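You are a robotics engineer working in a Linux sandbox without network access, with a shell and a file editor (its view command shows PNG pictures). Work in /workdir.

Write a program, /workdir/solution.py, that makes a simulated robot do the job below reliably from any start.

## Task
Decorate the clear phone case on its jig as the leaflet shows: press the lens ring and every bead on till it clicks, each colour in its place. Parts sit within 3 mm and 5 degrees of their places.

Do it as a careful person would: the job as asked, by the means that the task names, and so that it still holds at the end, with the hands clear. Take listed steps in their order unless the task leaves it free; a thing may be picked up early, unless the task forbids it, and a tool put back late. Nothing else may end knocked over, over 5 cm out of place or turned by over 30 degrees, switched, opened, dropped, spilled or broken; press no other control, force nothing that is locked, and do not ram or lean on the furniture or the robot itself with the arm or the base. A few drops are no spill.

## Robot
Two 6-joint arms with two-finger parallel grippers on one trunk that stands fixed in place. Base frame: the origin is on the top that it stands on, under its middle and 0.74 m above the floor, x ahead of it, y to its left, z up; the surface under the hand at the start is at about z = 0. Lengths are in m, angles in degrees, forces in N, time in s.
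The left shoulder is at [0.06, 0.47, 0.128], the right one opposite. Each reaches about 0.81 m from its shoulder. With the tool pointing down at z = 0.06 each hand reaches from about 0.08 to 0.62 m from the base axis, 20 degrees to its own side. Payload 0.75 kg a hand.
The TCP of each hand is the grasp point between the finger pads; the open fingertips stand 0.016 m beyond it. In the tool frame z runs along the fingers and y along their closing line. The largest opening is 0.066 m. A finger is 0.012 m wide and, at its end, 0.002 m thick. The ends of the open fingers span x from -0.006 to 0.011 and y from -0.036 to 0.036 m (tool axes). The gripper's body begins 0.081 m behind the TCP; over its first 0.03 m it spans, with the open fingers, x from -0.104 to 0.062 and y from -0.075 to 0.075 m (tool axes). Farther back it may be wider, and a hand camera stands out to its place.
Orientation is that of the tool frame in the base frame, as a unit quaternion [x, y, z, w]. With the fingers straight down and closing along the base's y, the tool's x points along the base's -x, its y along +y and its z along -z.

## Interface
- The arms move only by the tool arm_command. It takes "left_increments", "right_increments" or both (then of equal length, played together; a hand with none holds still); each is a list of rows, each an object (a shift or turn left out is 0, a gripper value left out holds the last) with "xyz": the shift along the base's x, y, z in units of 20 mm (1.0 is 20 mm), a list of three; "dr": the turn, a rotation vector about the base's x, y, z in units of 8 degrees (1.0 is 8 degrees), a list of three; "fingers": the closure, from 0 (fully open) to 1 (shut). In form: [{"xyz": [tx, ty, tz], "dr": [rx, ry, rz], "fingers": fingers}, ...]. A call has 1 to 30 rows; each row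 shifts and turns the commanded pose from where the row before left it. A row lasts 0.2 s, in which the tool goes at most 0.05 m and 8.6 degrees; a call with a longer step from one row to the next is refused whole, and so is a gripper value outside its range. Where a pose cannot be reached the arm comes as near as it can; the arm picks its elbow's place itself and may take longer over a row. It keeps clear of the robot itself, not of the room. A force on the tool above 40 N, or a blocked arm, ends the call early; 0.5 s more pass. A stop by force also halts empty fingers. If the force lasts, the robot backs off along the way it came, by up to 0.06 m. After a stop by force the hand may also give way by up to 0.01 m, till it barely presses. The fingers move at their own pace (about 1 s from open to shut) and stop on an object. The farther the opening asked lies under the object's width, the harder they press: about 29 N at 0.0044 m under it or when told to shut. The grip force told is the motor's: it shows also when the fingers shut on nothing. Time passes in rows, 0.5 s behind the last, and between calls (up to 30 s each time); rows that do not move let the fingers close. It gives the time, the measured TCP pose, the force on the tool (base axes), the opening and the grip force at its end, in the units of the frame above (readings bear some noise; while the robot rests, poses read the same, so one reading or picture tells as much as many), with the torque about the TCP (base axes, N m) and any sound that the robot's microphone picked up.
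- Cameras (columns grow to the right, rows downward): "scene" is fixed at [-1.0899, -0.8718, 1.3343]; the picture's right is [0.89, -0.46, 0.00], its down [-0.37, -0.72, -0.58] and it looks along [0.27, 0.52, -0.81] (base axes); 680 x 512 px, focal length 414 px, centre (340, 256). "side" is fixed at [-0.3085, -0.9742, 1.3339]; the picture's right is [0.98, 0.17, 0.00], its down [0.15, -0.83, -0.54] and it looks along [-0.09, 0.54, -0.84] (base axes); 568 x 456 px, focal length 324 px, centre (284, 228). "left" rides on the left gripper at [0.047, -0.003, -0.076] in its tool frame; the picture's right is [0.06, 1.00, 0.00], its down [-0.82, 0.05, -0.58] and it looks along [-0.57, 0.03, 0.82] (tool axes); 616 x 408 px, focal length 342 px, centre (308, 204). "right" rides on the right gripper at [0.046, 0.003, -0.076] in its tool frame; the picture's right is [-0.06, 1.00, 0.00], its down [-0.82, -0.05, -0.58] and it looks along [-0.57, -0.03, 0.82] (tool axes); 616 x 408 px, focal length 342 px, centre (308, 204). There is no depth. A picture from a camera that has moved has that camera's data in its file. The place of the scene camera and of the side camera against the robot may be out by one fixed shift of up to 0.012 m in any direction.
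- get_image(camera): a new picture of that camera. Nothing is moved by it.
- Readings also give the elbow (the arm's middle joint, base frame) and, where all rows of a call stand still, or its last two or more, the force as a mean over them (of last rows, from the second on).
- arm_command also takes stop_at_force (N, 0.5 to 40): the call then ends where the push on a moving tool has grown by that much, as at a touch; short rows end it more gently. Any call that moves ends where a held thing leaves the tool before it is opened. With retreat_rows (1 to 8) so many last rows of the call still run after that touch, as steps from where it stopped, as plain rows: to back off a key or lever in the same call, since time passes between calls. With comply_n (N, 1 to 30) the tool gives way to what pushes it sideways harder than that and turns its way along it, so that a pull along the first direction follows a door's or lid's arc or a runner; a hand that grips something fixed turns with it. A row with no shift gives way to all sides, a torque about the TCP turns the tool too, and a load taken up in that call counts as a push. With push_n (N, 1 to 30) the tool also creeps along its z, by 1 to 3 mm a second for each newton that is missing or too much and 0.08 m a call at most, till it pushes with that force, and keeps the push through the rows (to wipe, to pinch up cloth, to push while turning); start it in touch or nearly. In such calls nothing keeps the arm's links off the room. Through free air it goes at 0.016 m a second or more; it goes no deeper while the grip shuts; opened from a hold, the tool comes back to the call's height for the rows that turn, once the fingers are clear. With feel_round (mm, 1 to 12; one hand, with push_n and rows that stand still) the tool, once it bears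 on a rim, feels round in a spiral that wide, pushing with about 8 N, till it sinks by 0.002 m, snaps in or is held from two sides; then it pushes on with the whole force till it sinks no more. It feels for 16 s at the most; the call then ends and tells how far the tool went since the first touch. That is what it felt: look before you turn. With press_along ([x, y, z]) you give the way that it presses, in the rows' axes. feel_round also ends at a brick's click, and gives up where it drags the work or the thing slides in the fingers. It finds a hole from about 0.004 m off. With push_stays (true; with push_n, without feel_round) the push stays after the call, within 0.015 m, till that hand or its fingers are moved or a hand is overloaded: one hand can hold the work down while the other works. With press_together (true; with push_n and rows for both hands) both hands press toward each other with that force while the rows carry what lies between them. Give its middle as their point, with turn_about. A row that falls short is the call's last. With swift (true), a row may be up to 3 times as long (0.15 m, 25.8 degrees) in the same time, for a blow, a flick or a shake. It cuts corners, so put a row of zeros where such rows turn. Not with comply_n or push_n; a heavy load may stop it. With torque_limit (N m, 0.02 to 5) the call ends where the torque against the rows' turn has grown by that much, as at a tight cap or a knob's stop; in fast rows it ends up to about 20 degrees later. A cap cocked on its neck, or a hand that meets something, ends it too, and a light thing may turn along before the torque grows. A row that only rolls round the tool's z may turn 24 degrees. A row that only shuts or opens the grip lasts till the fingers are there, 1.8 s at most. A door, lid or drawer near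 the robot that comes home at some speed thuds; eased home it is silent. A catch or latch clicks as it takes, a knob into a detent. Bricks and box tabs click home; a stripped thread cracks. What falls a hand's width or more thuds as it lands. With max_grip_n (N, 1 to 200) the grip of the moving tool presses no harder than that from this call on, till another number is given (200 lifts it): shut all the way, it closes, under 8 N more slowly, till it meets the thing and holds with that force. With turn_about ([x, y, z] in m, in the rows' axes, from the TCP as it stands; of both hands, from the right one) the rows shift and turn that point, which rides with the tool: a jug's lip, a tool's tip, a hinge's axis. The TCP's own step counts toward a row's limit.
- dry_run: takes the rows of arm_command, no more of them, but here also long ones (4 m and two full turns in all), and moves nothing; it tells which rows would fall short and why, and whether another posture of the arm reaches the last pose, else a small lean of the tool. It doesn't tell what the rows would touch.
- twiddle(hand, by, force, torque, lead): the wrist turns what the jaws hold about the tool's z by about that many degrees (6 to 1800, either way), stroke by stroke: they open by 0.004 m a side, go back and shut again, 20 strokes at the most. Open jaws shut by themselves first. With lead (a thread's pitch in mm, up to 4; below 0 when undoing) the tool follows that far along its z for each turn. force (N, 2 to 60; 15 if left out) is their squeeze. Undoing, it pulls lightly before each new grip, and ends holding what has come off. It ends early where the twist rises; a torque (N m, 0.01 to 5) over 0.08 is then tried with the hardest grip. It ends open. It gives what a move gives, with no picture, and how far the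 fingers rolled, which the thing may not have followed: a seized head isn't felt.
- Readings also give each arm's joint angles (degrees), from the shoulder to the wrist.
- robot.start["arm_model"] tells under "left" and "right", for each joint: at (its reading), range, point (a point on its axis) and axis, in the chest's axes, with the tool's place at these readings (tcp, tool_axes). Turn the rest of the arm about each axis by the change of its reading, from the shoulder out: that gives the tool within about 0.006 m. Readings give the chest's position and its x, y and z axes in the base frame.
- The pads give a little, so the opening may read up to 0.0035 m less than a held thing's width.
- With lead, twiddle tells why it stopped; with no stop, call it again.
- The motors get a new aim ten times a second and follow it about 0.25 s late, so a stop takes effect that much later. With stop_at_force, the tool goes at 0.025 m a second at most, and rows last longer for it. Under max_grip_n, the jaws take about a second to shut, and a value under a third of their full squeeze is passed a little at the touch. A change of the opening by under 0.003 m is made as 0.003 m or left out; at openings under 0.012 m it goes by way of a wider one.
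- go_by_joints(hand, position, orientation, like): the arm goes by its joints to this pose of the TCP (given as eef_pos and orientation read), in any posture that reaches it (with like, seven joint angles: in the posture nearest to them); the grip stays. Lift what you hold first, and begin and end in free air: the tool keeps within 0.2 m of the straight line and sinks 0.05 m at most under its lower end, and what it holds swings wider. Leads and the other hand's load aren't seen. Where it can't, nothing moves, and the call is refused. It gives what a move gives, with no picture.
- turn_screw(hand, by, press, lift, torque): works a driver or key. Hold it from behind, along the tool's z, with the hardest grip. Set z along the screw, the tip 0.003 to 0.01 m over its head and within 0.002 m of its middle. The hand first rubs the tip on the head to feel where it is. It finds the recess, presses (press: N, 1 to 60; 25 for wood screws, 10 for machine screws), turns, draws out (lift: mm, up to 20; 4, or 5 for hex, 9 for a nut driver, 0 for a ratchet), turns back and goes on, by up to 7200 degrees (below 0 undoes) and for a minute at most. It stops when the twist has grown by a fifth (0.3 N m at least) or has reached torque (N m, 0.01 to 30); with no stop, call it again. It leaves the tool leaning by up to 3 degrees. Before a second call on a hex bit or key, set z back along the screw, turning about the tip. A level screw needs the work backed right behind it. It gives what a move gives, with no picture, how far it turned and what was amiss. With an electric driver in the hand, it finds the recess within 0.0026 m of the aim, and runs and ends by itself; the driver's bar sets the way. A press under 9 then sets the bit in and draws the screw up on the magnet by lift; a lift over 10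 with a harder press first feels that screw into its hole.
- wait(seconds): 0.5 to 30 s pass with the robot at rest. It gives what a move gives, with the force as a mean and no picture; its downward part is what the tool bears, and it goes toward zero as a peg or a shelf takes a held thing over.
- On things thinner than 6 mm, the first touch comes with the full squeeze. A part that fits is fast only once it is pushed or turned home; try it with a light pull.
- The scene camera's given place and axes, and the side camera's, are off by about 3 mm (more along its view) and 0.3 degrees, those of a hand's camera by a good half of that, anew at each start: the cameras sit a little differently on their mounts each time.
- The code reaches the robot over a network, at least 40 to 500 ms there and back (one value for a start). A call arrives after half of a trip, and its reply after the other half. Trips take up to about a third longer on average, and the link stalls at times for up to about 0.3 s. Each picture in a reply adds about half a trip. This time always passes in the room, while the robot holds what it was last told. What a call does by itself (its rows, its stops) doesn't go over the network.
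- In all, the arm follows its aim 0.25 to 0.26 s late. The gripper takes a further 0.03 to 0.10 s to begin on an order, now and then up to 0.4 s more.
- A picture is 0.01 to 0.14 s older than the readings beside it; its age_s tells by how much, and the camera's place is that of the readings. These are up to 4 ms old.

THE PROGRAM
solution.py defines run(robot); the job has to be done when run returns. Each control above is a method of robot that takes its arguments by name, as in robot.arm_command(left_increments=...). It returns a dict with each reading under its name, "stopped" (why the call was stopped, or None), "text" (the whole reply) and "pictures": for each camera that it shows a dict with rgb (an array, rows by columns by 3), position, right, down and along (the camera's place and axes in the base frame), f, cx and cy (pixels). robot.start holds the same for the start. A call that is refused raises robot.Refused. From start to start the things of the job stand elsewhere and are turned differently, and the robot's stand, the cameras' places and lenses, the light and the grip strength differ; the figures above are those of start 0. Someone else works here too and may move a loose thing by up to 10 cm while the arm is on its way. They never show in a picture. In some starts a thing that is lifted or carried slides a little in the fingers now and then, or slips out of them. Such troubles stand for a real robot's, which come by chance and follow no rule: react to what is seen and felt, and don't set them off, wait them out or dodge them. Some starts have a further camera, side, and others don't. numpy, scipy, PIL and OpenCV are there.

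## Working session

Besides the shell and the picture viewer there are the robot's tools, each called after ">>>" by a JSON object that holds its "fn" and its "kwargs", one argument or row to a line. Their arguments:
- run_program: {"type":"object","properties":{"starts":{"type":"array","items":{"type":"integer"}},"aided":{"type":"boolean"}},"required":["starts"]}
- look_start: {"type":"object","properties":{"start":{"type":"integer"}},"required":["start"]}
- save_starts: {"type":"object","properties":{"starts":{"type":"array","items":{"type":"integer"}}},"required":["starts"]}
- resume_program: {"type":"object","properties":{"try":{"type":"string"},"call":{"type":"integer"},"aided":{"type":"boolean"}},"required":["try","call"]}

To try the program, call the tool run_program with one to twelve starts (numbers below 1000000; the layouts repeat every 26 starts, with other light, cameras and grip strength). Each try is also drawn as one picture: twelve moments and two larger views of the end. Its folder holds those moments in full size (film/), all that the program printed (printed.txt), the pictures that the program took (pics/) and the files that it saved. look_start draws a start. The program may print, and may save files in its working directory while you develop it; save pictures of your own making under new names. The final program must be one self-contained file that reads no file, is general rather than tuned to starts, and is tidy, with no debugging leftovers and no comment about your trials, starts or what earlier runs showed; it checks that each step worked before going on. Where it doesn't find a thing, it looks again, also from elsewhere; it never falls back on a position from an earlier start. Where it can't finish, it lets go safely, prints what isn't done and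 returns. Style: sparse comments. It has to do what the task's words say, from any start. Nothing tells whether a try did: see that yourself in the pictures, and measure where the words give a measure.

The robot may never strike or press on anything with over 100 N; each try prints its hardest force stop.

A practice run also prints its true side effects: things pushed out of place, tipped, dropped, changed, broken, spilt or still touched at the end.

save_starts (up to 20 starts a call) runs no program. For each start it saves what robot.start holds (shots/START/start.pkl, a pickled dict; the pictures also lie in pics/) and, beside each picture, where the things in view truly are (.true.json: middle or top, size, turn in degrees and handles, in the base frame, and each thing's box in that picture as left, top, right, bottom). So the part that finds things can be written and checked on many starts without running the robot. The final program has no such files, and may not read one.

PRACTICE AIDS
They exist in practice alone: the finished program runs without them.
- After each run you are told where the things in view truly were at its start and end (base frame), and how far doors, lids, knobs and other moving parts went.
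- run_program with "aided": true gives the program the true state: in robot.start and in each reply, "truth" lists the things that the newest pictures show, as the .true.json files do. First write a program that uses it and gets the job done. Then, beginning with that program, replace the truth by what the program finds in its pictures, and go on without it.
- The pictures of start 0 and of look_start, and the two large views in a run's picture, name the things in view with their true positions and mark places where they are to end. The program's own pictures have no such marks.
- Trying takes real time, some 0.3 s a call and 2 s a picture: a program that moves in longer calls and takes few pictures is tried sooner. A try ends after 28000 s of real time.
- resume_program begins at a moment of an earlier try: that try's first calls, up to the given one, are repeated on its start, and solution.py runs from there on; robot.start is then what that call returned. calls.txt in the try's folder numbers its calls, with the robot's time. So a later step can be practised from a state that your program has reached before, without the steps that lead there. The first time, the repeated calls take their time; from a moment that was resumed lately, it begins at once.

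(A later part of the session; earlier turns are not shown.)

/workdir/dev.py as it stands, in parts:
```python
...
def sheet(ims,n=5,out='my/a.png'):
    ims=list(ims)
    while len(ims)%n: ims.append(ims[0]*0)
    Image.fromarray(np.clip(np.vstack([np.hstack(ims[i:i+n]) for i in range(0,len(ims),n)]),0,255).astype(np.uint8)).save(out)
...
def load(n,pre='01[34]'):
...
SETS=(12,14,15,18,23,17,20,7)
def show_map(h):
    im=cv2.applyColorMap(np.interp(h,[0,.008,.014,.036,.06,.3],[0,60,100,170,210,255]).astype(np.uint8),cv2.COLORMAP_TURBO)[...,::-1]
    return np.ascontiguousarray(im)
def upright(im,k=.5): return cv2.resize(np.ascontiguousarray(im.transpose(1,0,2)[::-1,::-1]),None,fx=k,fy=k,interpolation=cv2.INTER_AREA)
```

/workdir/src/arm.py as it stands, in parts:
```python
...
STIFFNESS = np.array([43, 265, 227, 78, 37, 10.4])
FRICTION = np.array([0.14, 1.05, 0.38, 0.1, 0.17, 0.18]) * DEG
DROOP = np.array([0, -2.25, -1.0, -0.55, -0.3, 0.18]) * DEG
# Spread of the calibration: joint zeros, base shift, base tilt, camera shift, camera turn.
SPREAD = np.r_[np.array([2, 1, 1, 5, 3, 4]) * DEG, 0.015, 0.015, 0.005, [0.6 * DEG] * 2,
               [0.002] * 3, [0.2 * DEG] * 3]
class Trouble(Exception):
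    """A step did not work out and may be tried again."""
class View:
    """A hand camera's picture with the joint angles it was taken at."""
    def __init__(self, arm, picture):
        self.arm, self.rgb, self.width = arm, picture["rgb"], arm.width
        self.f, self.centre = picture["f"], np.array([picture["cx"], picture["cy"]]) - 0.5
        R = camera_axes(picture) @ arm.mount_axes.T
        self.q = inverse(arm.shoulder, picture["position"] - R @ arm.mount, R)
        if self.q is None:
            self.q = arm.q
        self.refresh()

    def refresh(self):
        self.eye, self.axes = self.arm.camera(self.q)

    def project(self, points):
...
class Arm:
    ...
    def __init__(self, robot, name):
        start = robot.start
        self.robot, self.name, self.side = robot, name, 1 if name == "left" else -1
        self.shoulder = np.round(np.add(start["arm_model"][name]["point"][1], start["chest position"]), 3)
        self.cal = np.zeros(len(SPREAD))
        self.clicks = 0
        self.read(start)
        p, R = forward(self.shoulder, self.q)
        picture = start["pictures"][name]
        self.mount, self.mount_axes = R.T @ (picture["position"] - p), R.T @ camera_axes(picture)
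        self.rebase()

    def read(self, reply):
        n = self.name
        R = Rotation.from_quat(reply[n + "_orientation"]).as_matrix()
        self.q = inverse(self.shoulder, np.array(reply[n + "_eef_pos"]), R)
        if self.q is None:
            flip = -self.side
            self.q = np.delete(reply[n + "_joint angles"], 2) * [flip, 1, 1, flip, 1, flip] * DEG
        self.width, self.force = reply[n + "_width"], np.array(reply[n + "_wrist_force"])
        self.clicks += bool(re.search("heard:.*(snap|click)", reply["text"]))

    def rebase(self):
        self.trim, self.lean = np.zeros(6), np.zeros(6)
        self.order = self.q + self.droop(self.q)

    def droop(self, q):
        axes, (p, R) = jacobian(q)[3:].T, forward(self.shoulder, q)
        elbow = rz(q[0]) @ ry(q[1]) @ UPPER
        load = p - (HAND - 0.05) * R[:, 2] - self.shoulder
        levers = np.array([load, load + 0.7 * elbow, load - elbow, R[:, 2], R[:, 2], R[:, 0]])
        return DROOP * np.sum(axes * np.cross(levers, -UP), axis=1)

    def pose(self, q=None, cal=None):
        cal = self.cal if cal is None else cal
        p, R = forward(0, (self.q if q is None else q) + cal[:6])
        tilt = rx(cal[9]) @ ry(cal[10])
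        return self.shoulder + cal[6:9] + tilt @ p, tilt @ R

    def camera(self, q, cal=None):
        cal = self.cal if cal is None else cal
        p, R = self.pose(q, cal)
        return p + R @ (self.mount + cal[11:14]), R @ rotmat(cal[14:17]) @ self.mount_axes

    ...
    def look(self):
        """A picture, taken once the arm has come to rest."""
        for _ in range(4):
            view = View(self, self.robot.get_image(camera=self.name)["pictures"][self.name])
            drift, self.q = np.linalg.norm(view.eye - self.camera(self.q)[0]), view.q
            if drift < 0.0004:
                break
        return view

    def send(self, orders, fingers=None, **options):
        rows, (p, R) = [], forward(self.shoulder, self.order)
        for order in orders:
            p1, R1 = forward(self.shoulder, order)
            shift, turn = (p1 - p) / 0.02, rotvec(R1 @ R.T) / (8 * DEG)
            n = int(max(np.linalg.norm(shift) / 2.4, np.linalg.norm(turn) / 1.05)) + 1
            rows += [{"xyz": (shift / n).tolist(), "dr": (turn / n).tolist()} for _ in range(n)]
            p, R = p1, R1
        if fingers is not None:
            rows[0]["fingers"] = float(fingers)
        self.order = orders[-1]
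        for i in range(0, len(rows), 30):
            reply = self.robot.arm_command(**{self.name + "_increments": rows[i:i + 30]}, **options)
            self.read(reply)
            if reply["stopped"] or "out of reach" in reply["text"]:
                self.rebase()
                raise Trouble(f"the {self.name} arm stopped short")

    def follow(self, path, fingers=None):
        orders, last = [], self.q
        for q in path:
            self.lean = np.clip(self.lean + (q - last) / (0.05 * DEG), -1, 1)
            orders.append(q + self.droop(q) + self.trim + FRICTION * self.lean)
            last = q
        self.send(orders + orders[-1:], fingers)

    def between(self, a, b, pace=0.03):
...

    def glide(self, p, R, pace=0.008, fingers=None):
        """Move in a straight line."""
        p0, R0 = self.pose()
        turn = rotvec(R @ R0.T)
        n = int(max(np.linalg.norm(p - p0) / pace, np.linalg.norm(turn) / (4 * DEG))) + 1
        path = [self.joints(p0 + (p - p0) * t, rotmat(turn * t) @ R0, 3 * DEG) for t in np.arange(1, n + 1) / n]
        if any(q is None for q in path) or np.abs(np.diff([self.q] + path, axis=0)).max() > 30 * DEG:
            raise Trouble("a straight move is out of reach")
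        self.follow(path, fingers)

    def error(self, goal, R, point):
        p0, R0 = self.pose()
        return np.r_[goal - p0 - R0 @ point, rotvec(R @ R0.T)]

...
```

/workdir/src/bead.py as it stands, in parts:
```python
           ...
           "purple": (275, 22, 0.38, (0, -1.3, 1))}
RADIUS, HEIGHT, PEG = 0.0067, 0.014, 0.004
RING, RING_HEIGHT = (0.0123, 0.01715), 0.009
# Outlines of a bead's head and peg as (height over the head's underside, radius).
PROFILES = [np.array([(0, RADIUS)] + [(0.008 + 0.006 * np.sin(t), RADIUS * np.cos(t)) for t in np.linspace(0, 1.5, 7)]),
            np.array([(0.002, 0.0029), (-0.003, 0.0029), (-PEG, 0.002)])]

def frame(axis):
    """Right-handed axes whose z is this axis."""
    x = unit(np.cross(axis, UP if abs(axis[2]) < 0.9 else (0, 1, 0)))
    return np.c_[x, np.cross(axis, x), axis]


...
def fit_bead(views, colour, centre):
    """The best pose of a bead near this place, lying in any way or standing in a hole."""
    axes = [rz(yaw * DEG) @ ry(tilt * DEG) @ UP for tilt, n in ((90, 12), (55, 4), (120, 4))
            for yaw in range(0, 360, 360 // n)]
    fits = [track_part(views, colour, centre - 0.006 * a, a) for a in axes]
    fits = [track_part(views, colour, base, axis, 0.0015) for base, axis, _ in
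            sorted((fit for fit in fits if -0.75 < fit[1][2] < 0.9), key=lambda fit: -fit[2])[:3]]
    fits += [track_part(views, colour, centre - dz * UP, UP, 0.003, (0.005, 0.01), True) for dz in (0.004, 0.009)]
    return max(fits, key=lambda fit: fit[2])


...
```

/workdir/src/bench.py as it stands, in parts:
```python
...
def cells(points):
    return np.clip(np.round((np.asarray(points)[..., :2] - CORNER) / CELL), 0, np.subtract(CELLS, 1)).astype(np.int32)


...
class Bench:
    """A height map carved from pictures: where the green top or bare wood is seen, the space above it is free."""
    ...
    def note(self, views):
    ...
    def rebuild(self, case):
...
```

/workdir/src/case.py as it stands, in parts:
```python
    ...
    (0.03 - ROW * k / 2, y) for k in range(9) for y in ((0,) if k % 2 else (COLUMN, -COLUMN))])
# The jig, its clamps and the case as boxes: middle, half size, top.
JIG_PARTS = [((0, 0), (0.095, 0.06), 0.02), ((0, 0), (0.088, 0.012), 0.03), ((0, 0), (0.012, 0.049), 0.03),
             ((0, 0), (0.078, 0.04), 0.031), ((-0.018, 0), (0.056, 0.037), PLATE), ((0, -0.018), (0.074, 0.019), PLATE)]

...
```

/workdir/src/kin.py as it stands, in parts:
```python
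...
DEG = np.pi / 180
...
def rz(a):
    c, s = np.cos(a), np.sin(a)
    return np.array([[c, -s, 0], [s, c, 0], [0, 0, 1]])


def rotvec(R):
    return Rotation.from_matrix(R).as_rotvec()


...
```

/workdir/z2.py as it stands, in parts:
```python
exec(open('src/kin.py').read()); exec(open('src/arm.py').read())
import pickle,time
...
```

```bash
cd /workdir && python3 - <<'E'
s=open('src/bead.py').read()
s=s.replace("RADIUS, HEIGHT, PEG = 0.0067, 0.014, 0.004","RADIUS, HEIGHT, PEG = 0.0067, 0.0135, 0.0045")
a=s.index('PROFILES = '); b=s.index('def frame')
s=s[:a]+'''PROFILES = [[(0, 0.0063), (0.001, RADIUS)] + [(0.0075 + 0.006 * np.sin(t), RADIUS * np.cos(t))
                                              for t in np.linspace(0, 1.5, 7)],
            [(0.002, 0.00275), (-0.0035, 0.00275), (-PEG, 0.002)]]


'''+s[b:]
s=s.replace("for tilt, n in ((90, 12), (55, 4), (120, 4))","for tilt, n in ((90, 12), (55, 4), (135, 6))").replace("if -0.75 < fit[1][2] < 0.9","if abs(fit[1][2]) < 0.93")
open('src/bead.py','w').write(s)

s=open('src/arm.py').read()
s=s.replace("0.015, 0.015, 0.005, [0.6","0.03, 0.03, 0.005, [0.6")
s=s.replace('''        self.arm, self.rgb, self.width = arm, picture["rgb"], arm.width''','''        self.arm, self.raw, self.width = arm, picture["rgb"], arm.width''')
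s=s.replace('''        self.eye, self.axes = self.arm.camera(self.q)
''','''        self.rgb = np.minimum(self.raw * self.arm.balance, 255 * self.arm.balance.min()).astype(np.float32)
        (self.eye, self.axes), self.tool = self.arm.camera(self.q), self.arm.pose(self.q)
''')
s=s.replace('''        self.cal = np.zeros(len(SPREAD))
        self.clicks = 0
''','''        self.cal, self.balance, self.clicks = np.zeros(len(SPREAD)), np.ones(3), 0
        self.trim, self.lean = np.zeros(6), np.zeros(6)
''')
s=s.replace('''        self.width, self.force = reply[n + "_width"], np.array(reply[n + "_wrist_force"])
        self.clicks += bool(re.search("heard:.*(snap|click)", reply["text"]))

    def rebase(self):
        self.trim, self.lean = np.zeros(6), np.zeros(6)
        self.order = self.q + self.droop(self.q)
''','''        self.width = reply[n + "_width"]
        self.listen(reply)

    def listen(self, reply):
        self.clicks += bool(re.search("heard:.*(snap|click)", reply.get("text", "")))

    def rebase(self):
        """Reckon the standing order from where the arm rests."""
        self.order = self.q + self.droop(self.q) + self.trim + FRICTION * self.lean
''')
s=s.replace('''            view = View(self, self.robot.get_image(camera=self.name)["pictures"][self.name])
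''','''            reply = self.robot.get_image(camera=self.name)
            self.listen(reply)
            view = View(self, reply["pictures"][self.name])
''').replace("if drift < 0.0004:","if drift < 0.001:")
s=s.replace('''                self.rebase()
                raise Trouble(f"the {self.name} arm stopped short")
''','''                self.lean, self.adrift = np.zeros(6), True
                self.rebase()
                raise Trouble(f"the {self.name} arm stopped short")
''').replace('''        self.trim, self.lean = np.zeros(6), np.zeros(6)
''','''        self.trim, self.lean, self.adrift = np.zeros(6), np.zeros(6), False
''')
s=s.replace('''        self.send(orders + orders[-1:], fingers)
''','''        self.send(orders + orders[-1:] * 2, fingers)
        if self.adrift:
            self.rebase()
            self.adrift = False
''')
s=s.replace("def send(self, orders, fingers=None, **options):","def send(self, orders, opening=None):")
s=s.replace('''        if fingers is not None:
            rows[0]["fingers"] = float(fingers)''','''        if opening is not None:
            rows[0]["fingers"] = float(np.clip(1 - opening / WIDE, 0, 1))''')
s=s.replace("rows[i:i + 30]}, **options)","rows[i:i + 30]})")
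s=s.replace("def follow(self, path, fingers=None)","def follow(self, path, opening=None)").replace("orders[-1:] * 2, fingers)","orders[-1:] * 2, opening)")
s=s.replace("pace=0.008, fingers=None","pace=0.008").replace("self.follow(path, fingers)","self.follow(path)")
a=s.index('    def error(self')
s=s[:a]+'''    def at(self, point):
        p, R = self.pose()
        return p + R @ point

    def jacobian(self, point):
        J = jacobian(self.q + self.cal[:6])
        J[:3] += np.cross(J[3:].T, self.pose()[1] @ point).T
        return J

    def error(self, goal, R, point):
        return np.r_[goal - self.at(point), rotvec(R @ self.pose()[1].T)]

    def nudge(self, goal, R, point, slack):
        """One correction of a point of the tool, made mostly with the joints that run lightly."""
        weight = 1 / np.r_[slack, [1.5 * DEG] * 3]
        A = np.vstack([self.jacobian(point) * weight[:, None], np.eye(6) / (2 * DEG)])
        step = np.linalg.lstsq(A, np.r_[self.error(goal, R, point) * weight, np.zeros(6)], rcond=None)[0]
        aim = self.q + step
        self.lean = np.clip(step / (0.06 * DEG), -1, 1)
        self.send([aim + self.droop(aim) + self.trim + 0.85 * FRICTION * self.lean])
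        self.trim = np.clip(self.trim + 0.5 * np.clip(aim - self.q, -0.4 * DEG, 0.4 * DEG), -3 * DEG, 3 * DEG)

    def settle(self, goal, R, point, slack=(0.0005, 0.0005, 0.001), tries=10):
        for attempt in range(tries + 1):
            error = self.error(goal, R, point)
            if np.all(np.abs(error[:3]) < slack) and np.linalg.norm(error[3:]) < 2 * DEG or attempt == tries:
                return np.linalg.norm(error[:3])
            self.nudge(goal, R, point, np.array(slack))

    def wiggle(self, goal, point, radius, rows=16):
        """Lower a point of the tool to the goal in small circles, so that what it holds finds its seat."""
        J, shift = self.jacobian(point), goal - self.at(point)
        moves, orders = np.linalg.inv(J)[:, :3], []
        self.lean = np.clip(moves @ shift / (0.3 * DEG), -1, 1) * (0, 1, 1, 0, 0, 0)
        for k in range(1, rows + 1):
            swing = rz(k * 72 * DEG)[:, 0] * (k < rows)
            q = self.q + moves @ (shift * (1, 1, 0.3 * min(k / 3, 1) + 0.7 * k / rows) + radius * swing)
            drag = J[:3].T @ swing * 1.5 * k / rows / STIFFNESS
            orders.append(q + self.droop(q) + self.trim + FRICTION * self.lean + drag)
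        self.send(orders + orders[-1:])

    def press(self, point, forces):
        """Bear straight down on a point of the tool, harder and harder until something clicks."""
        rest, clicks, last = self.order, self.clicks, 0
        for force in forces:
            per_newton = self.jacobian(point)[2] / STIFFNESS
            self.send([rest - per_newton * f for f in np.r_[np.arange(last + 2, force, 2), force, force]])
            last = force
            if self.clicks > clicks:
                break
        self.send([(self.order + rest) / 2, rest])

    def grip(self, opening):
        self.send([self.order] * 4, opening)
'''
s=s.replace("# Spread of the calibration","WIDE, TIP = 0.066, np.array([0.0035, 0.0, 0.016])\n# Spread of the calibration")
open('src/arm.py','w').write(s)

s=open('src/case.py').read()
s=s.replace("# The jig, its clamps","LENS, LENS_FLOOR = (0.0575, 0.0195), 0.031\n# The jig, its clamps")
s=s.replace("((0, 0), (0.078, 0.04), 0.031)","((0, 0), (0.078, 0.04), LENS_FLOOR)")
open('src/case.py','w').write(s)
E
cat > z8.py <<'E'
from dev import *
ims=[]
for n in SETS:
    S=load(n); B=Bench(); t=time.time(); B.note(S['cal']+S['survey']); t1=time.time(); B.rebuild(S['C']); h=B.heights; print(n,t1-t,time.time()-t1)
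    im=show_map(h)
    for t in S['truth'].values():
        if t['name'].endswith('bead') or t['name']=='lens ring': cv2.circle(im,cells(S['to'](t['centre'])).tolist(),7 if 'bead' in t['name'] else 17,(255,255,255),2)
        if 'bead board' in t['name'] or 'leaflet' in t['name']:
            c=[S['to'](np.array(t['centre'])+rz(t['yaw']*DEG)@(np.array(t['size'])*[a,b,0]/2)) for a,b in ((1,1),(1,-1),(-1,-1),(-1,1))]; cv2.polylines(im,[cells(c)],True,(255,255,255),1)
    ims.append(upright(im[:,:750]))
sheet(ims,2)
E
python3 z8.py
```

```text
12 2.360914945602417 0.4888894557952881
14 2.085855722427368 0.3537862300872803
15 1.9612994194030762 0.43837690353393555
18 2.1923415660858154 0.3529672622680664
23 2.165227174758911 0.3341090679168701
17 2.0899558067321777 0.4536247253417969
20 2.2230160236358643 0.4673619270324707
7 1.9080402851104736 0.32221078872680664
```

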